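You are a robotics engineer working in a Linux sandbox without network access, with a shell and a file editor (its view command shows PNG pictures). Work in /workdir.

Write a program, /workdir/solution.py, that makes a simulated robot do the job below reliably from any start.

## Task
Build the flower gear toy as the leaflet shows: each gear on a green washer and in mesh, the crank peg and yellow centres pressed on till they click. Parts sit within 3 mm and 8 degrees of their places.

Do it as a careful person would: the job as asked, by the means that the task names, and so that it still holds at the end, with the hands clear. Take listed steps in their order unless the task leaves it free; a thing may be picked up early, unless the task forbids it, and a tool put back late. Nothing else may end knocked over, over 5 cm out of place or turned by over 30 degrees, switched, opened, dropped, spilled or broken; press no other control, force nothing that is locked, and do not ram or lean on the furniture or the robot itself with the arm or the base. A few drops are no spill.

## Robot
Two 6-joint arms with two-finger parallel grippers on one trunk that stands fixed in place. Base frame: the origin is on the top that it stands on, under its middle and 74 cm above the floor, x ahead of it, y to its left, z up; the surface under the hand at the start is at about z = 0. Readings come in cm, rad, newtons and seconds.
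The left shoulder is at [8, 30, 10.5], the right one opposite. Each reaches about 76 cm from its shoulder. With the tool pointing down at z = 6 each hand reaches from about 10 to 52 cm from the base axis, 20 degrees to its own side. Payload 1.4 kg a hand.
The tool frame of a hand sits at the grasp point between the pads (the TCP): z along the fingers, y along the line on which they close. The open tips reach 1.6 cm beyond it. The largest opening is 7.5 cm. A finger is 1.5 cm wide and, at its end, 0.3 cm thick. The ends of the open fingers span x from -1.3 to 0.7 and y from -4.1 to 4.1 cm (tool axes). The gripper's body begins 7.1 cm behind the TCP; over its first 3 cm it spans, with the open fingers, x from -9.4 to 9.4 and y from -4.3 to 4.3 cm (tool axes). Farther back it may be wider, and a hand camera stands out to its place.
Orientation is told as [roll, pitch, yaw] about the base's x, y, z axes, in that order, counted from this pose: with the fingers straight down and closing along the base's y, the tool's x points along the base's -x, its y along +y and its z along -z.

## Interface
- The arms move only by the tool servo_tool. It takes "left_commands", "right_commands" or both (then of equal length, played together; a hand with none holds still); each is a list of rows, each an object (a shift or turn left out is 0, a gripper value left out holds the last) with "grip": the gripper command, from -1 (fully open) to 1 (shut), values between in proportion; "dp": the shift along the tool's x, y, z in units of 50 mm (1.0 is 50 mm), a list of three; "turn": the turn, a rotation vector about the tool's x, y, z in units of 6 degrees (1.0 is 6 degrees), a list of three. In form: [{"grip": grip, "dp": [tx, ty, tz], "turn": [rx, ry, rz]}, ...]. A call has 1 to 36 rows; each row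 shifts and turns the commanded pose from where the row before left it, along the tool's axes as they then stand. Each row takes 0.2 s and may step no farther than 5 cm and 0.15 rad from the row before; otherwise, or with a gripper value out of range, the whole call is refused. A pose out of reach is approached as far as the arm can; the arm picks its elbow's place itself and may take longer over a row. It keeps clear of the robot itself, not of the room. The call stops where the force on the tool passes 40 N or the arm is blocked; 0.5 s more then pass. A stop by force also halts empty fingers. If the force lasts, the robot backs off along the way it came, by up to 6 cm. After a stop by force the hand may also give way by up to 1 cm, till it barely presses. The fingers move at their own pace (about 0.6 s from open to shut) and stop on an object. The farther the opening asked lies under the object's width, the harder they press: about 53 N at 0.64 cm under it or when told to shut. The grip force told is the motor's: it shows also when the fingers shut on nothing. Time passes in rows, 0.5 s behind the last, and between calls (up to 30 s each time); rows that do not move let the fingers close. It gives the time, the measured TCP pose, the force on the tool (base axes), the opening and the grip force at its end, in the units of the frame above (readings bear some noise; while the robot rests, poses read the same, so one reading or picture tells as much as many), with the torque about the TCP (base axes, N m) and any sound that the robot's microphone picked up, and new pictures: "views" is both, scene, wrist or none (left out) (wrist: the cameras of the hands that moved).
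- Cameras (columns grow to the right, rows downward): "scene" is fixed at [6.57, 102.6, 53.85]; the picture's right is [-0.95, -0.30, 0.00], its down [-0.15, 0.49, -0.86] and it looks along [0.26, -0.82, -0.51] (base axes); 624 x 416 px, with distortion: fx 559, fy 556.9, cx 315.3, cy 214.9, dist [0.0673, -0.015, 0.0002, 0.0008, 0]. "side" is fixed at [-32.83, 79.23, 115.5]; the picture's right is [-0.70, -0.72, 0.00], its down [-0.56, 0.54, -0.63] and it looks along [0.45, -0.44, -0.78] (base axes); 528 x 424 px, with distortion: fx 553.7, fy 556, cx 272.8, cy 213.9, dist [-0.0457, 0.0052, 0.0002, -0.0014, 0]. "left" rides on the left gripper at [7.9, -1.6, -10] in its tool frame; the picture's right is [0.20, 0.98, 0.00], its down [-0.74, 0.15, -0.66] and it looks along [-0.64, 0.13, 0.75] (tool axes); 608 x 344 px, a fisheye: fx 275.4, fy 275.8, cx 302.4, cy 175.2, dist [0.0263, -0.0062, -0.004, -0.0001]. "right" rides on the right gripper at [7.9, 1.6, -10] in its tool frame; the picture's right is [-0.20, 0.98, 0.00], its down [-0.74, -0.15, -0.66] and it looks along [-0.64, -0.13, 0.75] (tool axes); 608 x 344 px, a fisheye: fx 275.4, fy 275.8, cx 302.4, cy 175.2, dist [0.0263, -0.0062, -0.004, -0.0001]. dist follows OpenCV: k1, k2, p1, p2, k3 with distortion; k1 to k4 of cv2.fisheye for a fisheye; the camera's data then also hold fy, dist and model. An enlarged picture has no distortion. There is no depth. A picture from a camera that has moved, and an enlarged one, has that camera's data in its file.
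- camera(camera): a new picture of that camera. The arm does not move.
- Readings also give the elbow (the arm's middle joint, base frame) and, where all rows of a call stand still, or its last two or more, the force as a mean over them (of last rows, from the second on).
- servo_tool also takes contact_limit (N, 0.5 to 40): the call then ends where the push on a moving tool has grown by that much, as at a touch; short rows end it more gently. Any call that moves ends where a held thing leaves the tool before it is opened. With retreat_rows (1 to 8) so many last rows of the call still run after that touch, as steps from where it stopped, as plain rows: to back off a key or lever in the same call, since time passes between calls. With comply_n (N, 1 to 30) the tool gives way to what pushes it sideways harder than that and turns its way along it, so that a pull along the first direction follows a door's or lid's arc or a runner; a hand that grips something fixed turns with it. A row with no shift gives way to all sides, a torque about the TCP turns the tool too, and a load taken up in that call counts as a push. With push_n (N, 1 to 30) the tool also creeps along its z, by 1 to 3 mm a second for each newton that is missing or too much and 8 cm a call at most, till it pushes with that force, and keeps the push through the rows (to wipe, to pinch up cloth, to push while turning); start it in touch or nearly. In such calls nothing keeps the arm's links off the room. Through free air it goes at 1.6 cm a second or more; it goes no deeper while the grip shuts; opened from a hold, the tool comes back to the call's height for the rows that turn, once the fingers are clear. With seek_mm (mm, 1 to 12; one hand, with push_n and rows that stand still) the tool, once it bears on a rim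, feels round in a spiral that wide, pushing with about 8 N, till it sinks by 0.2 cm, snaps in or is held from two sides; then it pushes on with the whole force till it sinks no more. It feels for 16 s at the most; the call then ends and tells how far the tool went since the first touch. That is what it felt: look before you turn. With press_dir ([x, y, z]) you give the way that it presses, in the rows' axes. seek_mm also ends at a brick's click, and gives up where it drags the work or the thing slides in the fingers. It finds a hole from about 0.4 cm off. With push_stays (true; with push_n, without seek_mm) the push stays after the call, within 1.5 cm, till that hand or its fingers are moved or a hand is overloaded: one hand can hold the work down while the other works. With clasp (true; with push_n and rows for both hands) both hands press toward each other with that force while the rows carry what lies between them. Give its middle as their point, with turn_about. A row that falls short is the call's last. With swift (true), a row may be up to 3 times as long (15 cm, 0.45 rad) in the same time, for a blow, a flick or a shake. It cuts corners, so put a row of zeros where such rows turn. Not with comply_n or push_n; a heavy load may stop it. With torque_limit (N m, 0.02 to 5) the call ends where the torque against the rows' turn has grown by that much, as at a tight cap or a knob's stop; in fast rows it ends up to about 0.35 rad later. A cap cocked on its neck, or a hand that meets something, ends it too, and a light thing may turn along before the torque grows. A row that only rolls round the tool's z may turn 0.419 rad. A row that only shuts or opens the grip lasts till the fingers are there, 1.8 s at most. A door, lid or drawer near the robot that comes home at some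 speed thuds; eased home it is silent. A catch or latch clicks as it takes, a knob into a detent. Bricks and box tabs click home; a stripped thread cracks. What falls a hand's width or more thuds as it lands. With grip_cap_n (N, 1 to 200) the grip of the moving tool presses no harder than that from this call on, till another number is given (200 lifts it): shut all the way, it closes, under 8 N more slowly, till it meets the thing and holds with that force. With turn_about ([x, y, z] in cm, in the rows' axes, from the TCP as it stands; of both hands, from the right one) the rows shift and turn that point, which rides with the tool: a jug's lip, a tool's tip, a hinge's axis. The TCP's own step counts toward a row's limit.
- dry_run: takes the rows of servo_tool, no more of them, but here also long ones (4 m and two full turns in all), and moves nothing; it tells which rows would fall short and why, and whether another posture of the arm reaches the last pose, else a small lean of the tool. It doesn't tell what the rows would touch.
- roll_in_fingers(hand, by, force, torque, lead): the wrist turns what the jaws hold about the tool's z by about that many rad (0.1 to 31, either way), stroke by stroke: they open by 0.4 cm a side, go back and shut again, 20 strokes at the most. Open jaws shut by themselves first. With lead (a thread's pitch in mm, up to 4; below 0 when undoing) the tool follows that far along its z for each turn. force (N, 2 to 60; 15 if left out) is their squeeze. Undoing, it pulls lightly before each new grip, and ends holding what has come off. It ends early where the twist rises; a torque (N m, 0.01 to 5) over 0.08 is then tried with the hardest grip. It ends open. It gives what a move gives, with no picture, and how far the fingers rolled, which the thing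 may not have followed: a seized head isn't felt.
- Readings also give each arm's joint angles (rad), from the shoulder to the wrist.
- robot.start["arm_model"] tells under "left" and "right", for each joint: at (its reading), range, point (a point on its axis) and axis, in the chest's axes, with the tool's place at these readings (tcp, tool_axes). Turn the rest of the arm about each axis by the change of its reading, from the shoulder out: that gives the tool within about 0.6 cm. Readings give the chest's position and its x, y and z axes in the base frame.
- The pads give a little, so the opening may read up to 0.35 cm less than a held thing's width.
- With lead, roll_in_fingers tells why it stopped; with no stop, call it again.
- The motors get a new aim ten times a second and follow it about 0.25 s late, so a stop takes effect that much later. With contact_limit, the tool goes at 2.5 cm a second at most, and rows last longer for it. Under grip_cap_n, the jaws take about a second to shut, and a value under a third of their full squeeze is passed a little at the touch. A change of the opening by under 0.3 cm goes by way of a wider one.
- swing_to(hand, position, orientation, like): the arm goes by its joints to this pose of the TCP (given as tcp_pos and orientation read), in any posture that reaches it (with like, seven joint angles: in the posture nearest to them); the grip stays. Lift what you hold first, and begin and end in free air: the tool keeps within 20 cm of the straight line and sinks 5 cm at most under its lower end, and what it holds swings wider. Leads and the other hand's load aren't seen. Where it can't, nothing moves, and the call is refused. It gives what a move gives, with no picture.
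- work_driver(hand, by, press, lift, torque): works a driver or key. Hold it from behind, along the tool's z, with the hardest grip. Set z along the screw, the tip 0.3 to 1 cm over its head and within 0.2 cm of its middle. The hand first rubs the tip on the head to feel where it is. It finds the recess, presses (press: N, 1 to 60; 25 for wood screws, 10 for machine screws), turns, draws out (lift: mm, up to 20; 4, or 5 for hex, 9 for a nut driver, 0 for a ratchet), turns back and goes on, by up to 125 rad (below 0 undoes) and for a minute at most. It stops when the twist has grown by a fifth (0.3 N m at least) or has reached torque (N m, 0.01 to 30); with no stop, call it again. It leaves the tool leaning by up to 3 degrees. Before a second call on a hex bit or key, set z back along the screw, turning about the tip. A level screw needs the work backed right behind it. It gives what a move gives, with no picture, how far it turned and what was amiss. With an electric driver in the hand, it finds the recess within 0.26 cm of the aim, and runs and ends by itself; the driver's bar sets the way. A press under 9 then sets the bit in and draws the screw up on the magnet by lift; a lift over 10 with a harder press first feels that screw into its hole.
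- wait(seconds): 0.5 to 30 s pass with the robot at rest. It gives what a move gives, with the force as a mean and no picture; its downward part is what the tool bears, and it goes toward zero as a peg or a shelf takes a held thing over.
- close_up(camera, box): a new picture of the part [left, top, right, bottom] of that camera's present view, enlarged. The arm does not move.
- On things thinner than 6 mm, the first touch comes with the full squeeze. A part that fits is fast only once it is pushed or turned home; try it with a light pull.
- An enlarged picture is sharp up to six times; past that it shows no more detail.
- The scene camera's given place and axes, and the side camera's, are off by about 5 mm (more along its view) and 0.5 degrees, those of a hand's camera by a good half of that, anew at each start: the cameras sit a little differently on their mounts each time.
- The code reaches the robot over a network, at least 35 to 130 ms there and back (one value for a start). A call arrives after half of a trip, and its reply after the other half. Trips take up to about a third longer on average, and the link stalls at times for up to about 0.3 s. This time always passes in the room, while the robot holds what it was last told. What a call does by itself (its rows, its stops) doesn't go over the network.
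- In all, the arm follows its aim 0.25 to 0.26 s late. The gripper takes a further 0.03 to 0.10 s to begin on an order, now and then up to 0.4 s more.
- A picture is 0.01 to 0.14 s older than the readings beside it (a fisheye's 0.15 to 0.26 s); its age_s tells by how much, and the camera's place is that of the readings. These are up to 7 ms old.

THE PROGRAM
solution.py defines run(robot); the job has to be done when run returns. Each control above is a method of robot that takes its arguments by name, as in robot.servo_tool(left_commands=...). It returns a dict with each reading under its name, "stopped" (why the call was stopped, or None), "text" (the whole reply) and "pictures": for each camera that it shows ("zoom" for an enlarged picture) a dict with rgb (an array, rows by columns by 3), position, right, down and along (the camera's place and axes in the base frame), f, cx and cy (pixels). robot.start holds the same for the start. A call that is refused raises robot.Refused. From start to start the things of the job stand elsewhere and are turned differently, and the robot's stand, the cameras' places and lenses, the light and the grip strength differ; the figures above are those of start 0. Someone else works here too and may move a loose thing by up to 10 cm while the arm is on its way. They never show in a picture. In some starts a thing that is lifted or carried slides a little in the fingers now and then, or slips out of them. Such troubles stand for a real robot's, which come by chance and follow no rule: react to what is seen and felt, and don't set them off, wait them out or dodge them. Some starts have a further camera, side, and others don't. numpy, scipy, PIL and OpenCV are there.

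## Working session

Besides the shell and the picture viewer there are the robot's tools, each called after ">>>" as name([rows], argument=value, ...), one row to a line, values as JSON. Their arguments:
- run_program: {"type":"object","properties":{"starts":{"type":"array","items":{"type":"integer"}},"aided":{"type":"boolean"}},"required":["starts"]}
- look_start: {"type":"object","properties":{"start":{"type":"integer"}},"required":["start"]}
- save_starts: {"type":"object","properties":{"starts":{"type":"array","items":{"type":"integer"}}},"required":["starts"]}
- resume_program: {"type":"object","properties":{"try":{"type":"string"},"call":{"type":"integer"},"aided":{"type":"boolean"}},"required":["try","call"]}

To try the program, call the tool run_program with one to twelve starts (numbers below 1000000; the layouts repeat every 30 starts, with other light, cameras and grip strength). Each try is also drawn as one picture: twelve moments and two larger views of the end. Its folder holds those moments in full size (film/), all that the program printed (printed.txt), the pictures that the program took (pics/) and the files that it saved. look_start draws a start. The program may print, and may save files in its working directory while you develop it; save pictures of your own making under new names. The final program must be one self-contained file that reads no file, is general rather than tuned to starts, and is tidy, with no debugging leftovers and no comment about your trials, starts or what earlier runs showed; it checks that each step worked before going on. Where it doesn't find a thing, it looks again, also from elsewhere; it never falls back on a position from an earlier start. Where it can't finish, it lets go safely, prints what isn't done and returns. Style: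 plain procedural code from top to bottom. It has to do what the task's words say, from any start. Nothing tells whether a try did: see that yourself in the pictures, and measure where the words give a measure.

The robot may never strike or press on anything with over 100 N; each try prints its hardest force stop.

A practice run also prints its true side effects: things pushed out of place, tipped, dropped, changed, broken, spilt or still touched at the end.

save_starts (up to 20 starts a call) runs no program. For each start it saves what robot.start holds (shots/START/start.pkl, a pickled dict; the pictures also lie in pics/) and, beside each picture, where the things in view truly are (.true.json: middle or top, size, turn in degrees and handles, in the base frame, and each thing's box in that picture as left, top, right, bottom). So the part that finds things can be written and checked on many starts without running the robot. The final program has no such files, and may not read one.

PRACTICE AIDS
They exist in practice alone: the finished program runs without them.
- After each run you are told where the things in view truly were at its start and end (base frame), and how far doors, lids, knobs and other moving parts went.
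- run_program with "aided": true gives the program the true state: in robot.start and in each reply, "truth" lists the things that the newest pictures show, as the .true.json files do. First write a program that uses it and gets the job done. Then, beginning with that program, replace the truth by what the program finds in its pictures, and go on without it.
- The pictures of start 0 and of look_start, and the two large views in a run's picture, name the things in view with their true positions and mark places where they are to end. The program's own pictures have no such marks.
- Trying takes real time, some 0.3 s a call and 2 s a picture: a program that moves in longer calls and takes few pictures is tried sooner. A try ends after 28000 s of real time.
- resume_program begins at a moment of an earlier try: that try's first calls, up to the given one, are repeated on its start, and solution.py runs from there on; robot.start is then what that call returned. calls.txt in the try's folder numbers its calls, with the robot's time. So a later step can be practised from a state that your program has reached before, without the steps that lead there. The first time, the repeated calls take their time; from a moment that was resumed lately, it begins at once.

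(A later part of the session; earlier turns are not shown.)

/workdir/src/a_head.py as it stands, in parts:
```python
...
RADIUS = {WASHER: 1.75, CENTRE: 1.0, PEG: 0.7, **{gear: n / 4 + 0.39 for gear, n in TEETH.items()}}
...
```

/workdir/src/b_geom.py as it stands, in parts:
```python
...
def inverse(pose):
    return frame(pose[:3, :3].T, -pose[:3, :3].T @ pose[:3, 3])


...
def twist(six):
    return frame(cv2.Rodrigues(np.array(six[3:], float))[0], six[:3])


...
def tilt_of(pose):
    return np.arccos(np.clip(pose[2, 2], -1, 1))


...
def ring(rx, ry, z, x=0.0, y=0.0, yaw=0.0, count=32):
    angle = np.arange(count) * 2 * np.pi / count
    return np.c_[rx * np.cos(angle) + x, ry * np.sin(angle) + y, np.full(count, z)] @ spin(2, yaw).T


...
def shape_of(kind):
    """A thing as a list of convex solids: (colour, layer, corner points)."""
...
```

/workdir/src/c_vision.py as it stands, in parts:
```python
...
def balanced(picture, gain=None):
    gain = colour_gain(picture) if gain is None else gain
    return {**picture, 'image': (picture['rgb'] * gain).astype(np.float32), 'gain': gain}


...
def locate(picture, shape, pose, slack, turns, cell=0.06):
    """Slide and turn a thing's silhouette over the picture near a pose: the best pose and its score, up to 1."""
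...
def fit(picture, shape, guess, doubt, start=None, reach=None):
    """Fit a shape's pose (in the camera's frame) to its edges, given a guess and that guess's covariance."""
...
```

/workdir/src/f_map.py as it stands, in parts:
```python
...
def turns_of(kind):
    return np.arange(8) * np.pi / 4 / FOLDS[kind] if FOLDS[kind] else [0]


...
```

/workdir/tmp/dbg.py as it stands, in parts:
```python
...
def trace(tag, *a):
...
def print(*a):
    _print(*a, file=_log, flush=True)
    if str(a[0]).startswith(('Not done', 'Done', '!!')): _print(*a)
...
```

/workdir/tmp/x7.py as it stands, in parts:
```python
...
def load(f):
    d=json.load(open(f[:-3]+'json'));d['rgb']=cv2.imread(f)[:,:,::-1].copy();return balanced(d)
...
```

View /workdir/tmp/a.png

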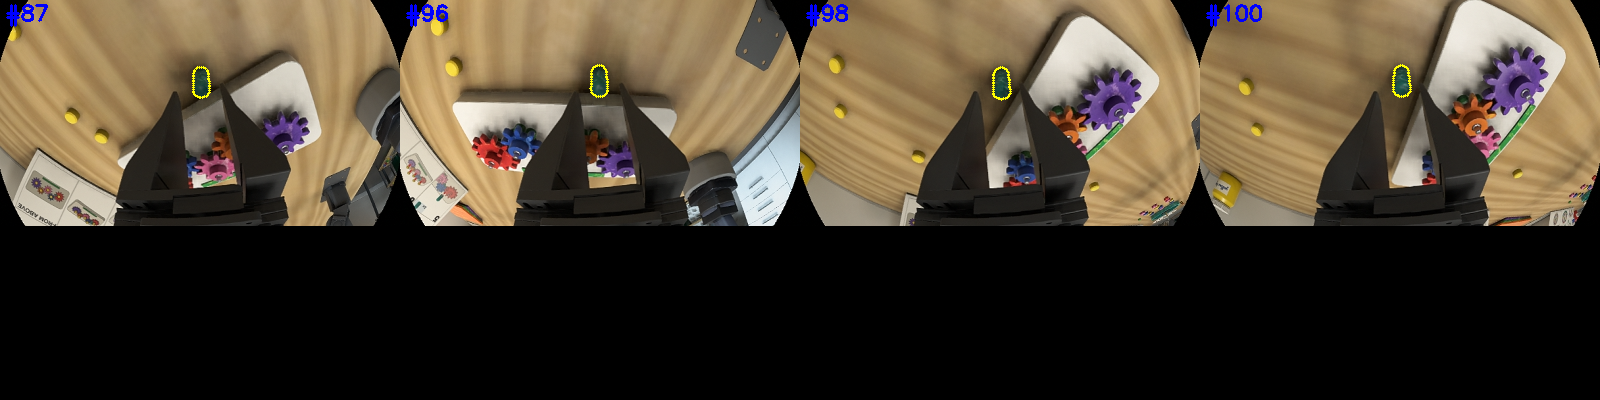

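```bash
cd /workdir && sed -n 1,36p runs/032_start13/log.txt | grep -v 'wedge\|tips' | cut -c1-130; for s in 0 2 20; do echo "--- $s"; tac runs/032_start$s/log.txt | sed '/test drop/q' | tac | grep -v 'route\|  board \|sight board\|      \. ' | cut -c1-130 | head -32; done
python3 - <<'E'
import cv2,glob,numpy as np
ims=[cv2.imread(sorted(glob.glob('/workdir/runs/032_start%d/film/*.png'%s))[-1]) for s in (0,2,20)]
print([i.shape for i in ims]);cv2.imwrite('/workdir/tmp/a.png',np.hstack([cv2.resize(i,(624,416)) for i in ims]))
E
ls runs/032_start0/pics | tail -3
```

```text
   drops {4: 0.33530172527482893, 9: 0.1694795119465793, 15: 0.951819202401457} /workdir/runs/032_start13
      . 4s c3 l lag [-5 -4  1 10 10 -4] w 7.49 F [2. 0. 1.]  
      . 8s c5 l lag [ 3 -7  4 12  1  7] w 3.01 F [ 1. -0.  0.]  
      . 13s c6 l lag [ -4   7  -9  -6  -4 -12] w 0.16 F [-2.  2. -1.]  
      . 17s c7 l lag [  1  -9  12 -15  -4  14] w 0.16 F [2. 0. 1.]  
      . 20s c10 r lag [  7 -15   9  -6 -11   3] w 7.52 F [ 2. -0.  2.]  
      . 24s c12 r lag [ -1 -13  10   8  -2 -15] w 3.00 F [2. 0. 1.]  
      . 30s c13 r lag [  9  11 -13 -10  -2   6] w 0.26 F [-1. -2. -1.]  
      . 33s c14 r lag [-5 -3  0 -7  2 -6] w 0.26 F [ 3. -0.  2.]  
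   finds [0.2  0.26 0.43 0.28 0.62 0.41 0.19 0.54]
   board 0.67 0.66 [ 0.25  0.   -0.07]
  #2 sight board len 92.3 share 0.82 noise 0.20 d [ 4.5   2.02 -1.98] [ 0.9   2.39 -1.2 ]
   board 0.56 0.42 [ 0.  -0.5  0. ]
  #3 sight board len 59.1 share 0.53 noise 0.20 d [ 0.93 -1.4   0.77] [-1.94 -1.45 -0.86]
   board 0.52 0.51 [0.5 0.  0. ]
  #4 sight board len 70.5 share 0.63 noise 0.20 d [ 2.27  0.03 -0.99] [-0.01 -0.11 -0.02]
   board 0.43 0.38 [0.25 0.25 0.  ]
  #5 sight board len 50.8 share 0.45 noise 0.20 d [ 0.88  1.26 -1.68] [ 0.41  0.21 -0.11]
   board 0.14 0.0 [ -0.75 -12.    -0.24]
   board 0.03 0.0 [ 3.5  12.   -0.24]
   board 0.05 0.02 [-8.75  5.5  -0.07]
   board 0.04 0.0 [-12.    12.     0.24]
   leaflet 0.92528343 [54.5  3.5] 10.0
   route 0 99 [20.63  1.5 ] 1.5 [5.92 9.65] 5.92
      . 46s c16 l lag [-9  5 -8  4  2 -1] w 7.48 F [-0.  1. -1.]  
   board 0.61 0.0 [-1.75  6.5   0.  ]
  #6 sight board len 83.4 share 0.72 noise 0.20 d [1.17 0.69 0.69] [ 0.04  0.14 -0.96]
   route 0 99 [ 4.48 16.39] 4.31 [7.44 5.79] 5.79
      . 51s c18 l lag [-1 -4  3  6 -2  4] w 7.48 F [1. 0. 0.]  
   route 0 99 [11.07  1.5 ] 1.5 [5.93 9.5 ] 5.93
--- 0
!! test drop red 0.83 [42.72 36.39  7.61] from board 0.0
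! go failed left [40.75 32.18  9.12]
!! lost red 406.3 None 0.03
   plan red [42.8  39.95] left 0.1 lean 0 yaw 30 None
   located red loose 0.53 [0.06 0.   0.  ]
  #65 sight red len 2.9 share 0.08 noise 1.88 d [ 0.75 -0.5   0.03] [-0.13 -0.01 -0.25]
   plan red [42.59 39.96] left 0.1 lean 0 yaw 30 None
   located red loose 0.41 [0.12 0.06 0.  ]
  #66 sight red len 3.8 share 0.11 noise 1.25 d [ 1.17 -0.31  0.27] [-0.04 -0.02 -0.38]
   plan red [42.59 39.96] left 0.5 lean 0 yaw 20 None
   located red loose 0.54 [ 0.   -0.18  0.06]
  #68 sight red len 3.3 share 0.10 noise 2.20 d [ 0.09 -2.73 -0.13] [-0.18  0.05  4.  ]
   plan red [42.67 40.06] left 0.0 lean 0 yaw 20 None
   located red loose 0.44 [-0.12  0.18 -0.11]
  #69 sight red len 3.5 share 0.10 noise 1.56 d [-2.15  2.45  1.18] [-0.06 -0.11 -6.69]
   plan red [42.67 40.06] left 0.5 lean 0 yaw 10 None
   located red loose 0.53 [0.   0.06 0.  ]
  #71 sight red len 4.9 share 0.14 noise 1.25 d [ 0.31 -0.03 -0.03] [ 0.04 -0.04  1.31]
   plan red [42.8  39.72] left 0.2 lean 0 yaw 40 None
   located red loose 0.42 [-0.    0.48 -0.06]
  #72 sight red len 2.0 share 0.06 noise 2.16 d [ 2.64  5.05 -0.25] [-0.02  0.06 -1.51]
   search red [49.72 36.39  0.  ]
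   search red [42.72 43.39  0.  ]
   search red [35.72 36.39  0.  ]
   search red [42.72 29.39  0.  ]
   search red [18. 42.  0.]
   search red [4. 0. 0.]
   search red [ 4. 28.  0.]
   search red [ 4. 42.  0.]
   search red [32. 42.  0.]
   search red [46. 56.  0.]
   search red [32. 14.  0.]
--- 2
!! test drop purple 0.64 [31.33 20.87 10.05] from board 0.0
! go failed left [30.3   3.83  9.02]
!! lost purple 364.5 None 0.0
   plan purple [33.31 21.58] left 0.1 lean 0 yaw 40 None
   plan purple [33.19 21.8 ] left 0.2 lean 0 yaw 40 None
   located purple loose 0.59 [ 0.06 -0.06  0.  ]
  #59 sight purple len 3.9 share 0.11 noise 2.40 d [ 0.45 -0.71  0.49] [-0.08  0.23 -0.52]
   plan purple [33.19 21.8 ] left 0.6 lean 0 yaw 50 None
   plan purple [33.17 21.8 ] left 0.2 lean 0 yaw 50 None
   located purple loose 0.6 [ 0.   -0.12  0.  ]
  #61 sight purple len 3.9 share 0.11 noise 2.26 d [-0.35 -0.65  0.45] [-0.03  0.26 -1.63]
   plan purple [33.17 21.8 ] left 0.7 lean 0 yaw 60 None
   plan purple [33.18 21.82] left 0.3 lean 0 yaw 30 None
   located purple loose 0.59 [ 0.06 -0.18  0.  ]
  #63 sight purple len 3.8 share 0.11 noise 1.96 d [-0.03 -1.14  0.04] [-0.01  0.24 -1.43]
   search purple [38.33 20.87  0.  ]
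   search purple [31.33 27.87  0.  ]
   search purple [24.33 20.87  0.  ]
   search purple [31.33 13.87  0.  ]
   search purple [  4. -28.   0.]
   search purple [18. 28.  0.]
   search purple [32. 56.  0.]
   search purple [18. 42.  0.]
   search purple [18.  0.  0.]
   search purple [ 4. 42.  0.]
   search purple [4. 0. 0.]
   search purple [ 4. 28.  0.]
   dry run left hand would fall short: row 19, 20 (row 19: the arm would meet the robot's body; short by 0.6 cm and 0.0 rad; no cl
   dry run left hand would fall short: row 19, 20 (row 19: the arm would meet the robot's body; short by 0.8 cm and 0.0 rad; no cl
   dry run left hand would fall short: row 19, 20 (row 19: the arm would meet the robot's body; short by 0.6 cm and 0.0 rad; no cl
   dry run left hand would fall short: row 19, 20 (row 19: the arm would meet the robot's body; short by 0.8 cm and 0.0 rad; no cl
   dry run left hand would fall short: row 19 (row 19: the arm would meet the robot's body; short by 1.6 cm and 0.0 rad; no clear 
--- 20
!! test drop pink 0.47 [32.79 12.42  9.54] from board 9.4
! go failed left [27.07 -9.74  9.11]
!! lost pink 360.1 None 0.0
   plan pink [33.13 12.56] left 1.0 lean 10 yaw 50 None
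   plan pink [33.35 12.73] left 0.9 lean 10 yaw 40 None
   located pink loose 0.66 [-0.12 -0.06  0.  ]
  #57 sight pink len 5.6 share 0.20 noise 1.71 d [-2.57 -0.14  1.87] [-0.01  0.4   0.89]
   plan pink [33.35 12.73] left 1.3 lean 10 yaw 50 None
   plan pink [33.39 12.75] left 1.0 lean 10 yaw 50 None
   located pink loose 0.64 [-0.06  0.06  0.  ]
  #58 sight pink len 5.0 share 0.18 noise 1.94 d [-2.01  0.87  1.66] [0.05 0.4  0.73]
   plan pink [33.39 12.75] left 1.5 lean 10 yaw 60 None
   plan pink [33.29 12.77] left 1.1 lean 10 yaw 60 None
   located pink loose 0.66 [0. 0. 0.]
  #59 sight pink len 2.6 share 0.09 noise 2.20 d [-1.67  0.26  1.62] [ 0.1   0.36 -0.02]
   search pink [39.79 12.42  0.  ]
   search pink [32.79 19.42  0.  ]
   search pink [25.79 12.42  0.  ]
   search pink [32.79  5.42  0.  ]
   search pink [  4. -28.   0.]
   search pink [  4. -42.   0.]
   search pink [32. 28.  0.]
   search pink [ 18. -28.   0.]
   search pink [46. 28.  0.]
   search pink [  4. -14.   0.]
   search pink [18. 14.  0.]
   search pink [ 32. -28.   0.]
   search pink [ 4. 14.  0.]
   search pink [60. 28.  0.]
   search pink [18.  0.  0.]
   search pink [32.  0.  0.]
   search pink [ 4. 28.  0.]
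[(400, 640, 3), (400, 640, 3), (400, 640, 3)]
425_zoom.png
427_left.json
427_left.png
```

View /workdir/tmp/a.png

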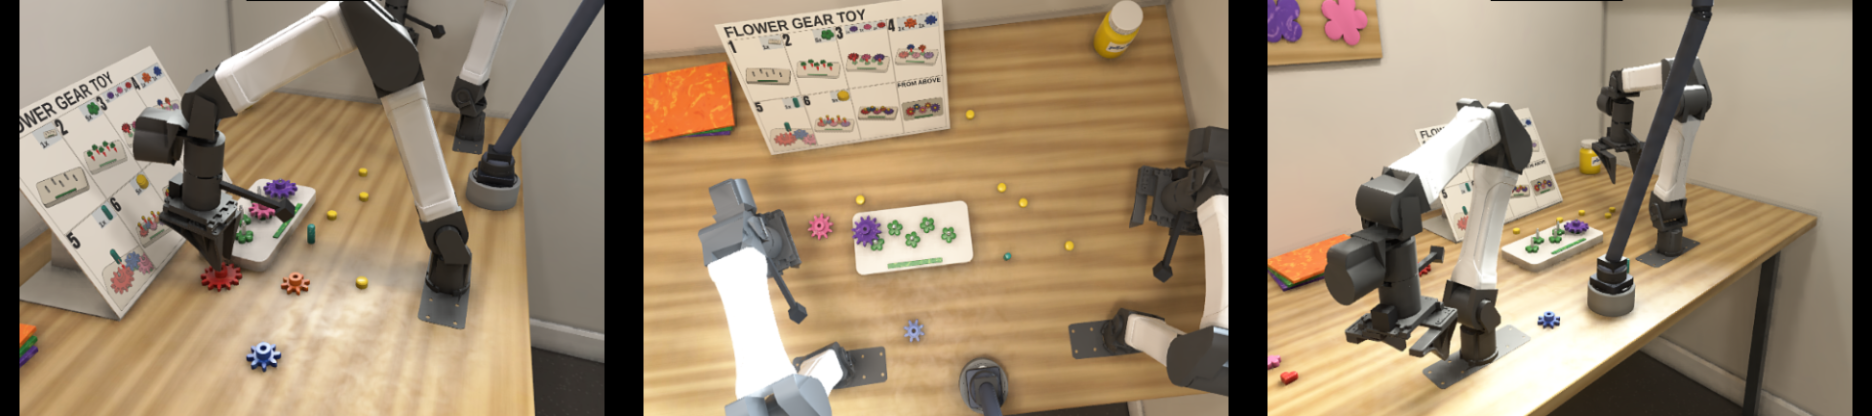

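```bash
cd /workdir/tmp && python3 - <<'E'
import pickle,cv2,numpy as np
ims=[]
for s,n in ((0,65),(0,72),(2,59),(20,57)):
    t=pickle.load(open('/workdir/runs/032_start%d/trace.pkl'%s,'rb'))[n]
    im=t[2]['rgb'][60:260,200:400,::-1];ims.append(cv2.resize(im,(400,400),interpolation=cv2.INTER_CUBIC))
cv2.imwrite('a.png',np.hstack(ims))
E
```

```text
(no output)
```

View /workdir/tmp/a.png

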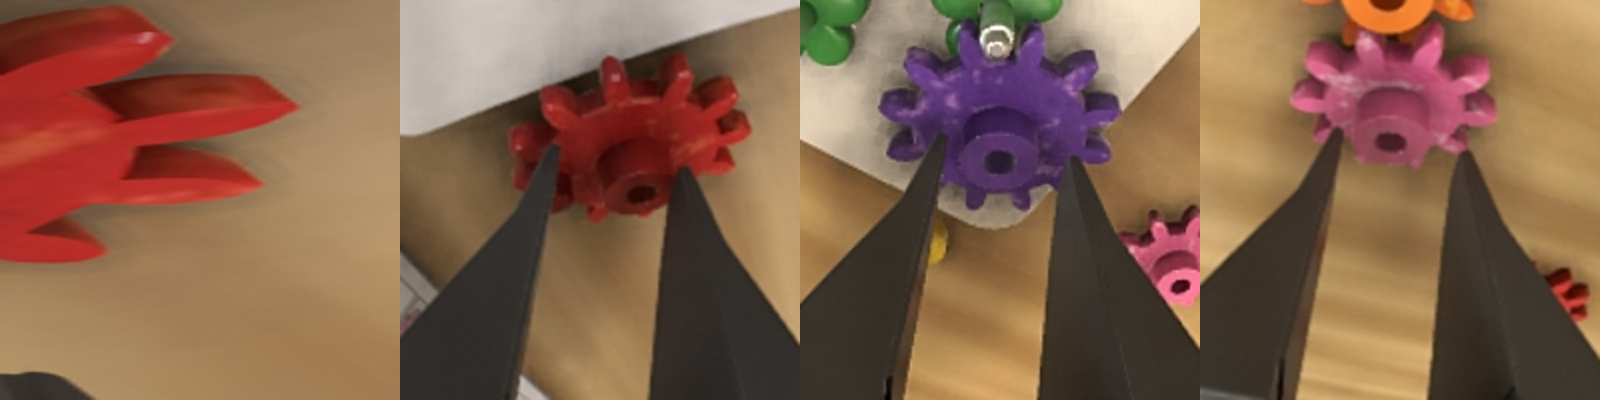

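```bash
cd /workdir && grep -n 'go failed\|dry run\| plan \|== placed\|mount ' runs/031_start10/log.txt | cut -c1-120 | awk '/go failed/{c++; if(c>6 && c<29) next} {print}' | sed -n 1,48p; grep -n -B12 -A6 'pick failed' runs/031_start13/log.txt | cut -c1-130
```

```text
41:   plan green [8.77 2.97] left 1.8 lean 0 yaw 21 None
48:   plan green [8.73 3.  ] left 1.6 lean 0 yaw 21 None
62:   mount green 1.1 0
88:== placed green 98s -0.05 turn 0.2 true ([21.6, 8.9, 2.8], 0, -71.0)
89:   plan green [  9.29 -15.8 ] right 2.4 lean 0 yaw -23 None
96:   plan green [  9.12 -15.85] right 2.0 lean 0 yaw -24 None
110:   mount green 1.1 0
140:== placed green 142s -0.02 turn 0.8 true ([24.1, 4.8, 2.8], 0, 153.0)
141:   plan green [  1.77 -17.42] right 4.9 lean -26 yaw 44 [ 39. -30.   0.]
152:   plan green [  1.75 -17.35] right 4.6 lean -26 yaw 44 [ 39. -30.   0.]
172:! go failed right [ 39.1  -30.26   3.79]
180:! go failed right [8.88 3.25 3.79]
188:! go failed right [ 9.12 -2.75  3.79]
194:! go failed right [ 42.03 -33.28   3.79]
200:! go failed right [ 39.01 -30.28   3.79]
205:! go failed right [ 44.99 -33.28   3.79]
340:! go failed right [ 33.28 -45.04   3.79]
345:! go failed right [ 50.87 -30.25   3.79]
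351:! go failed right [ 36.28 -38.98   3.79]
367:   plan green [ 18.71 -17.89] right 1.5 lean 0 yaw -17 None
372:   plan green [ 18.88 -17.83] right 1.1 lean 0 yaw -16 None
386:   mount green 1.1 0
410:== placed green 246s -0.04 turn 0.4 true ([21.5, 1.2, 2.8], 0, 45.0)
411:   plan green [ 13.37 -24.81] right 6.0 lean -26 yaw -26 [ 24. -18.   0.]
416:   plan green [ 13.43 -24.86] right 5.6 lean -26 yaw -26 [ 24. -18.   0.]
442:   plan green [ 23.9  -17.88] right 1.6 lean 0 yaw 12 None
447:   plan green [ 23.86 -18.01] right 1.2 lean 0 yaw 11 None
461:   mount green 1.2 30
483:== placed green 321s -0.05 turn 0.2 true ([24.2, -2.6, 2.8], 0, -3.0)
484:   plan green [ 51.12 -35.82] right 1.6 lean 0 yaw -39 None
488:   plan green [ 51.   -35.77] right 1.2 lean 0 yaw -38 None
506:   mount green 1.1 0
536:== placed green 371s -0.14 turn 0.1 true ([21.6, -6.9, 2.8], 0, 39.0)
538:   plan purple [33.64 19.96] left 0.6 lean 0 yaw 10 None
544:   plan purple [33.53 20.01] left 0.2 lean 0 yaw 10 None
558:   mount purple 0.2 -50
586:== placed purple 416s -0.03 turn -0.9 true ([21.6, -7.0, 4.2], 0, -95.0)
588:   plan pink [ 7.   13.03] left 0.5 lean 0 yaw 30 None
593:   plan pink [ 6.97 13.01] left 0.1 lean 0 yaw 30 None
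607:   mount pink 0.0 -14
633:== placed pink 452s -0.04 turn -1.6 true ([21.4, 1.1, 4.2], 0, 171.0)
635:   plan red [16.49 25.06] left 1.0 lean 0 yaw 50 None
643:   plan red [16.41 25.09] left 1.2 lean 0 yaw -52 None
663:   mount red 0.0 -8
693:== placed red 495s -0.03 turn -0.2 true ([21.5, 9.0, 4.2], 0, 88.0)
695:   plan orange [34.73  7.68] left 1.5 lean 0 yaw -30 None
700:   plan orange [34.77  7.64] left 1.1 lean 0 yaw -30 None
714:   mount orange 1.0 -19
456-   route 0 99 [1.57 5.4 ] 1.57 [12.11 10.98] 10.98
457-      . 401s c215 l lag [  2  10 -14  13  -1   4] w 2.93 F [-2.  1. -1.]  
458-   board 0.1 0.1 [0.25 0.   0.  ]
459-   plan orange [42.34 12.4 ] left 1.1 lean 0 yaw 0 None
460-   route None 99 [5.45 1.  ] 1.0 [11.21 13.93] 11.21
461-      . 404s c217 l lag [ 0 15 -9 -1 -1  5] w 2.93 F [ 2. -1.  1.]  
462-   located orange loose 0.79 [ 0.06 -0.06  0.  ]
463-  #63 sight orange len 14.8 share 0.70 noise 0.35 d [ 0.24 -0.33 -0.44] [-0.24  0.47 -0.1 ]
464-      . 406s c218 l lag [ 10  23  16 -31  14   5] w 2.94 F [ 0. -1.  5.]  
465-      . 407s c219 l lag [ 10  29  45 -65  14   5] w 2.93 F [ 1. -2. 10.]  
466-   touch 1.09 0.5 0.07
467-   astride [-0.17 -0.38  1.1 ]
468:! pick failed False 2.93
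469-      . 409s c220 l lag [  3  15   8 -12   9   4] w 2.94 F [ 1. -1.  4.]  
470-      . 410s c221 l lag [  3  15   8 -12   9   4] w 2.94 F [ 1. -1.  4.]  
471-      . 412s c222 l lag [ -1 -14 -12   7   1   0] w 2.94 F [-3.  2. -2.]  
472-   plan orange [42.34 12.4 ] left 1.5 lean 0 yaw -10 None
473-   route None 99 [2.71 5.4 ] 2.71 [12.75 10.96] 10.96
474-      . 414s c224 l lag [ -3   8   0   5   8 -11] w 2.94 F [-4.  2. -1.]  
```

```bash
cd /workdir && sed -n '152,200p;351,368p' runs/031_start10/log.txt | cut -c1-130; sed -n '474,492p' runs/031_start13/log.txt | cut -c1-130
```

```text
   plan green [  1.75 -17.35] right 4.6 lean -26 yaw 44 [ 39. -30.   0.]
   route None 99 [6.37 1.05] 1.05 [3.91 1.24] 1.24
      . 166s c72 r lag [  1   3  10 -14  11  -9] w 5.07 F [-1.  0.  1.]  
   located green loose 0.83 [-0.    0.06 -0.05]
  #23 sight green len 10.5 share 0.87 noise 0.24 d [ 0.5   0.61 -2.03] [ 0.47 -0.13 -2.71]
      . 168s c73 r lag [  8   3  11 -13  13   4] w 5.07 F [ 1. -1.  0.]  
      . 169s c74 r lag [  6  20  21 -41  15  -2] w 5.03 F [-1.  2.  8.]  
   touch 0.09 0.5 0.09
   astride [-0.14 -0.09  0.02]
      . 172s c75 r lag [  1  17  20 -42  17  -3] w 3.17 F [-2.  2.  7.]  
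      . 174s c76 r lag [  2 -11  -7  11   1   1] w 3.15 F [-0.  0. -2.]  
   located green held 0.54 [0.   0.06 0.  ]
  #24 sight green len 6.1 share 0.49 noise 0.65 d [-0.82  0.43 -1.16] [ 0.34 -0.06  0.49]
   held green [ 0.19  0.09 -0.01] [ -0.02  -0.17 -90.53]
      . 175s c78 r lag [  2 -14  -7  12   2  -1] w 3.15 F [ 0.  1. -1.]  
   route 2.5 99 [9.03 2.51] 1.98 [ 0.49 14.85] -2.03
   route 2.5 30 [9.03 2.51] 2.49 [ 0.49 14.85] -1.81
   route 2.5 22 [9.03 2.51] 2.51 [ 0.49 14.85] -1.13
   route 7 22 [9.03 2.51] 2.51 [ 0.49 14.85] -1.71
   route 7 16 [9.03 2.51] 2.51 [ 0.49 14.85] -1.54
! go failed right [ 39.1  -30.26   3.79]
   route 0 99 [9.03 2.04] 2.04 [0.49 0.04] -7.02
   route 2.5 99 [9.03 2.04] 2.04 [0.49 0.04] -7.35
   route 0 40 [9.03 2.04] 2.04 [0.49 0.04] -7.02
   route 2.5 30 [9.03 2.04] 2.04 [0.49 0.04] -7.35
   route 2.5 22 [9.03 2.04] 2.04 [0.49 0.04] -6.88
   route 7 22 [9.03 2.04] 2.04 [0.49 0.04] -3.09
   route 7 16 [9.03 2.04] 2.04 [0.49 0.04] -3.88
! go failed right [8.88 3.25 3.79]
   route 0 99 [9.03 1.94] 1.94 [0.49 0.67] -6.33
   route 2.5 99 [9.03 1.94] 1.94 [0.49 0.67] -4.73
   route 0 40 [9.03 1.94] 1.94 [0.49 0.67] -6.33
   route 2.5 30 [9.03 1.94] 1.94 [0.49 0.67] -4.73
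   route 2.5 22 [9.03 1.94] 1.94 [0.49 0.67] -3.27
   route 7 22 [9.03 1.94] 1.94 [0.49 0.67] -2.11
   route 7 16 [9.03 1.94] 1.94 [0.49 0.67] -1.5
! go failed right [ 9.12 -2.75  3.79]
   route 2.5 99 [9.03 5.3 ] 1.12 [ 0.49 16.38] -2.15
   route 2.5 30 [9.03 5.3 ] 3.24 [ 0.49 16.38] -1.8
   route 2.5 22 [9.03 5.3 ] 3.32 [ 0.49 16.38] -0.95
   route 7 22 [9.03 5.3 ] 4.12 [ 0.49 16.38] -2.04
   route 7 16 [9.03 5.3 ] 3.92 [ 0.49 16.38] -1.51
! go failed right [ 42.03 -33.28   3.79]
   route 2.5 99 [9.03 2.58] 2.16 [ 0.49 18.8 ] -1.98
   route 2.5 30 [9.03 2.58] 2.58 [ 0.49 18.8 ] -1.67
   route 2.5 22 [9.03 2.58] 2.56 [ 0.49 18.8 ] -1.09
   route 7 22 [9.03 2.58] 2.58 [ 0.49 18.8 ] -1.81
   route 7 16 [9.03 2.58] 2.58 [ 0.49 18.8 ] -1.47
! go failed right [ 39.01 -30.28   3.79]
! go failed right [ 36.28 -38.98   3.79]
   route 2.5 30 [ 9.03 10.12] 4.17 [ 0.49 20.89] -0.99
   route 2.5 22 [ 9.03 10.12] 5.5 [ 0.49 20.89] -0.22
   route 7 22 [ 9.03 10.12] 7.16 [ 0.49 20.89] -1.63
   route 7 16 [ 9.03 10.12] 7.52 [ 0.49 20.89] -1.39
      . 198s c80 r lag [ 218  853 -747 -272   46 -387] w 3.15 F [-0.  1.  2.]  
      . 202s c81 r lag [  6  15  -9 -15   5  -5] w 3.15 F [-3.  1. -0.]  
   located green held 0.6 [0.06 0.   0.  ]
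  #25 sight green len 6.7 share 0.54 noise 0.60 d [ 0.21  0.3  -1.55] [ 0.79 -0.04  0.14]
   held green [ 0.19  0.08 -0.01] [  0.01  -0.59 -90.38]
      . 204s c83 r lag [ 5 14  2 -4  7  9] w 3.15 F [ 1. -0.  0.]  
      . 206s c84 r lag [  3  22  17 -21   4   7] w 3.15 F [-0. -1.  4.]  
   touch 0.27 0.5 0.17
      . 207s c85 r lag [ 7 12  3 -5  2  8] w 3.15 F [-1. -0.  1.]  
      . 208s c86 r lag [ 7 11  5 -6 -1  7] w 5.02 F [-1. -0.  1.]  
      . 210s c87 r lag [ -2 -20  -7   7   0   1] w 5.02 F [ 0.  1. -1.]  
   plan green [ 18.71 -17.89] right 1.5 lean 0 yaw -17 None
   route 0 40 [1.45 4.94] 1.45 [20.9   5.13] 5.13
      . 414s c224 l lag [ -3   8   0   5   8 -11] w 2.94 F [-4.  2. -1.]  
   board 0.12 0.11 [ 0.   -0.25  0.  ]
   plan orange [42.41 12.51] left 1.1 lean 0 yaw -10 None
   route None 99 [5.57 1.  ] 1.0 [10.87 13.83] 10.87
      . 417s c226 l lag [  4   2   9 -10  -2  -4] w 2.94 F [ 2. -1.  1.]  
   located orange loose 0.84 [0.06 0.06 0.  ]
  #64 sight orange len 16.4 share 0.76 noise 0.26 d [ 0.4   0.43 -0.45] [-0.04  0.41  0.23]
      . 419s c227 l lag [  6  18  10 -13   4   7] w 2.94 F [ 0. -0.  0.]  
      . 421s c228 l lag [  5  20  21 -28   4   6] w 2.94 F [ 1. -2.  5.]  
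   touch 0.05 0.5 0.07
   astride [-0.02 -0.01  0.06]
      . 423s c229 l lag [  5  22  19 -26   4   5] w 2.01 F [ 2. -1.  5.]  
      . 425s c230 l lag [  1 -20 -10   7   0   0] w 1.94 F [ 0.  0. -1.]  
   located orange held 0.7 [-0.06  0.06  0.  ]
  #65 sight orange len 15.4 share 0.72 noise 0.27 d [-0.07  0.51 -0.5 ] [ 0.4   0.52 -0.94]
   held orange [-0.05  0.03 -0.01] [-0.03  0.39 40.27]
   mount orange 1.1 16
   route 0 99 [5.26 0.8 ] 0.8 [13.63 11.72] 10.08
      . 429s c233 l lag [ -1  -3  18 -17   4   2] w 1.94 F [ 0. -2.  0.]  
```

```bash
cd /workdir/tmp && cat > tl.py <<'E'
from tr import *
import time
np.set_printoptions(precision=2,suppress=True)
ims=[]
for s,ns in ((0,(65,66,68,69,71,72)),(2,(59,61,63)),(20,(57,58,59))):
    T=pickle.load(open('/workdir/runs/032_start%d/trace.pkl'%s,'rb'))
    for n in ns:
        _,kind,pic,pose,guess=T[n][:5];pic=balanced(pic,pic['gain']);sh=shape_of(kind);t0=time.time()
        tries=[]
        for tilt in [*ring(0.2,0.2,0,count=6),*ring(0.42,0.42,0,count=10)]:
            eye=inverse(guess)[:3,3]
            p=guess@twist([*eye*RADIUS[kind]*np.linalg.norm(tilt)/eye[2],*tilt])
            tries.append(locate(pic,sh,p,1,turns_of(kind),0.09))
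        p,sc=max(tries,key=lambda t:t[1])
        f=fit(pic,sh,p,2*np.diag([.6,.6,.6,.1,.1,.1])**2,None,0.3)
        l=inverse(guess)@f.pose
        print(s,n,kind,'score %.2f share %.2f'%(sc,f.share),l[:3,3],'tilt %.0f'%np.degrees(tilt_of(l)),'sd',np.sqrt(np.diag(f.doubt)),'%.1fs'%(time.time()-t0))
E
python3 tl.py
```

```text
0 65 red score 0.87 share 0.64 [-0.55 -0.13  1.25] tilt 22 sd [0.01 0.02 0.02 0.   0.   0.  ] 0.9s
0 66 red score 0.77 share 0.69 [-0.46 -0.13  1.13] tilt 23 sd [0.02 0.03 0.02 0.01 0.01 0.  ] 0.9s
0 68 red score 0.87 share 0.70 [-0.61  0.05  1.24] tilt 22 sd [0.02 0.01 0.02 0.   0.   0.  ] 0.9s
0 69 red score 0.76 share 0.66 [-0.53  0.02  1.11] tilt 22 sd [0.03 0.01 0.03 0.01 0.01 0.  ] 0.9s
0 71 red score 0.84 share 0.66 [-0.72  0.1   1.26] tilt 22 sd [0.01 0.01 0.02 0.   0.   0.  ] 0.7s
0 72 red score 0.80 share 0.67 [-0.43  0.07  1.11] tilt 23 sd [0.02 0.03 0.02 0.01 0.01 0.  ] 0.7s
2 59 purple score 0.70 share 0.52 [-0.22 -0.15  0.46] tilt 10 sd [0.03 0.01 0.04 0.01 0.01 0.  ] 0.7s
2 61 purple score 0.71 share 0.54 [-0.25 -0.2   0.47] tilt 11 sd [0.02 0.01 0.03 0.01 0.01 0.  ] 0.7s
2 63 purple score 0.69 share 0.47 [-0.25 -0.19  0.47] tilt 10 sd [0.03 0.01 0.03 0.01 0.01 0.  ] 0.7s
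20 57 pink score 0.72 share 0.73 [-0.62  0.08  0.52] tilt 11 sd [0.03 0.01 0.03 0.01 0.01 0.  ] 0.6s
20 58 pink score 0.71 share 0.73 [-0.62  0.11  0.53] tilt 11 sd [0.03 0.01 0.03 0.01 0.01 0.  ] 0.6s
20 59 pink score 0.72 share 0.76 [-0.55  0.    0.51] tilt 11 sd [0.04 0.01 0.03 0.01 0.01 0.  ] 0.6s
```

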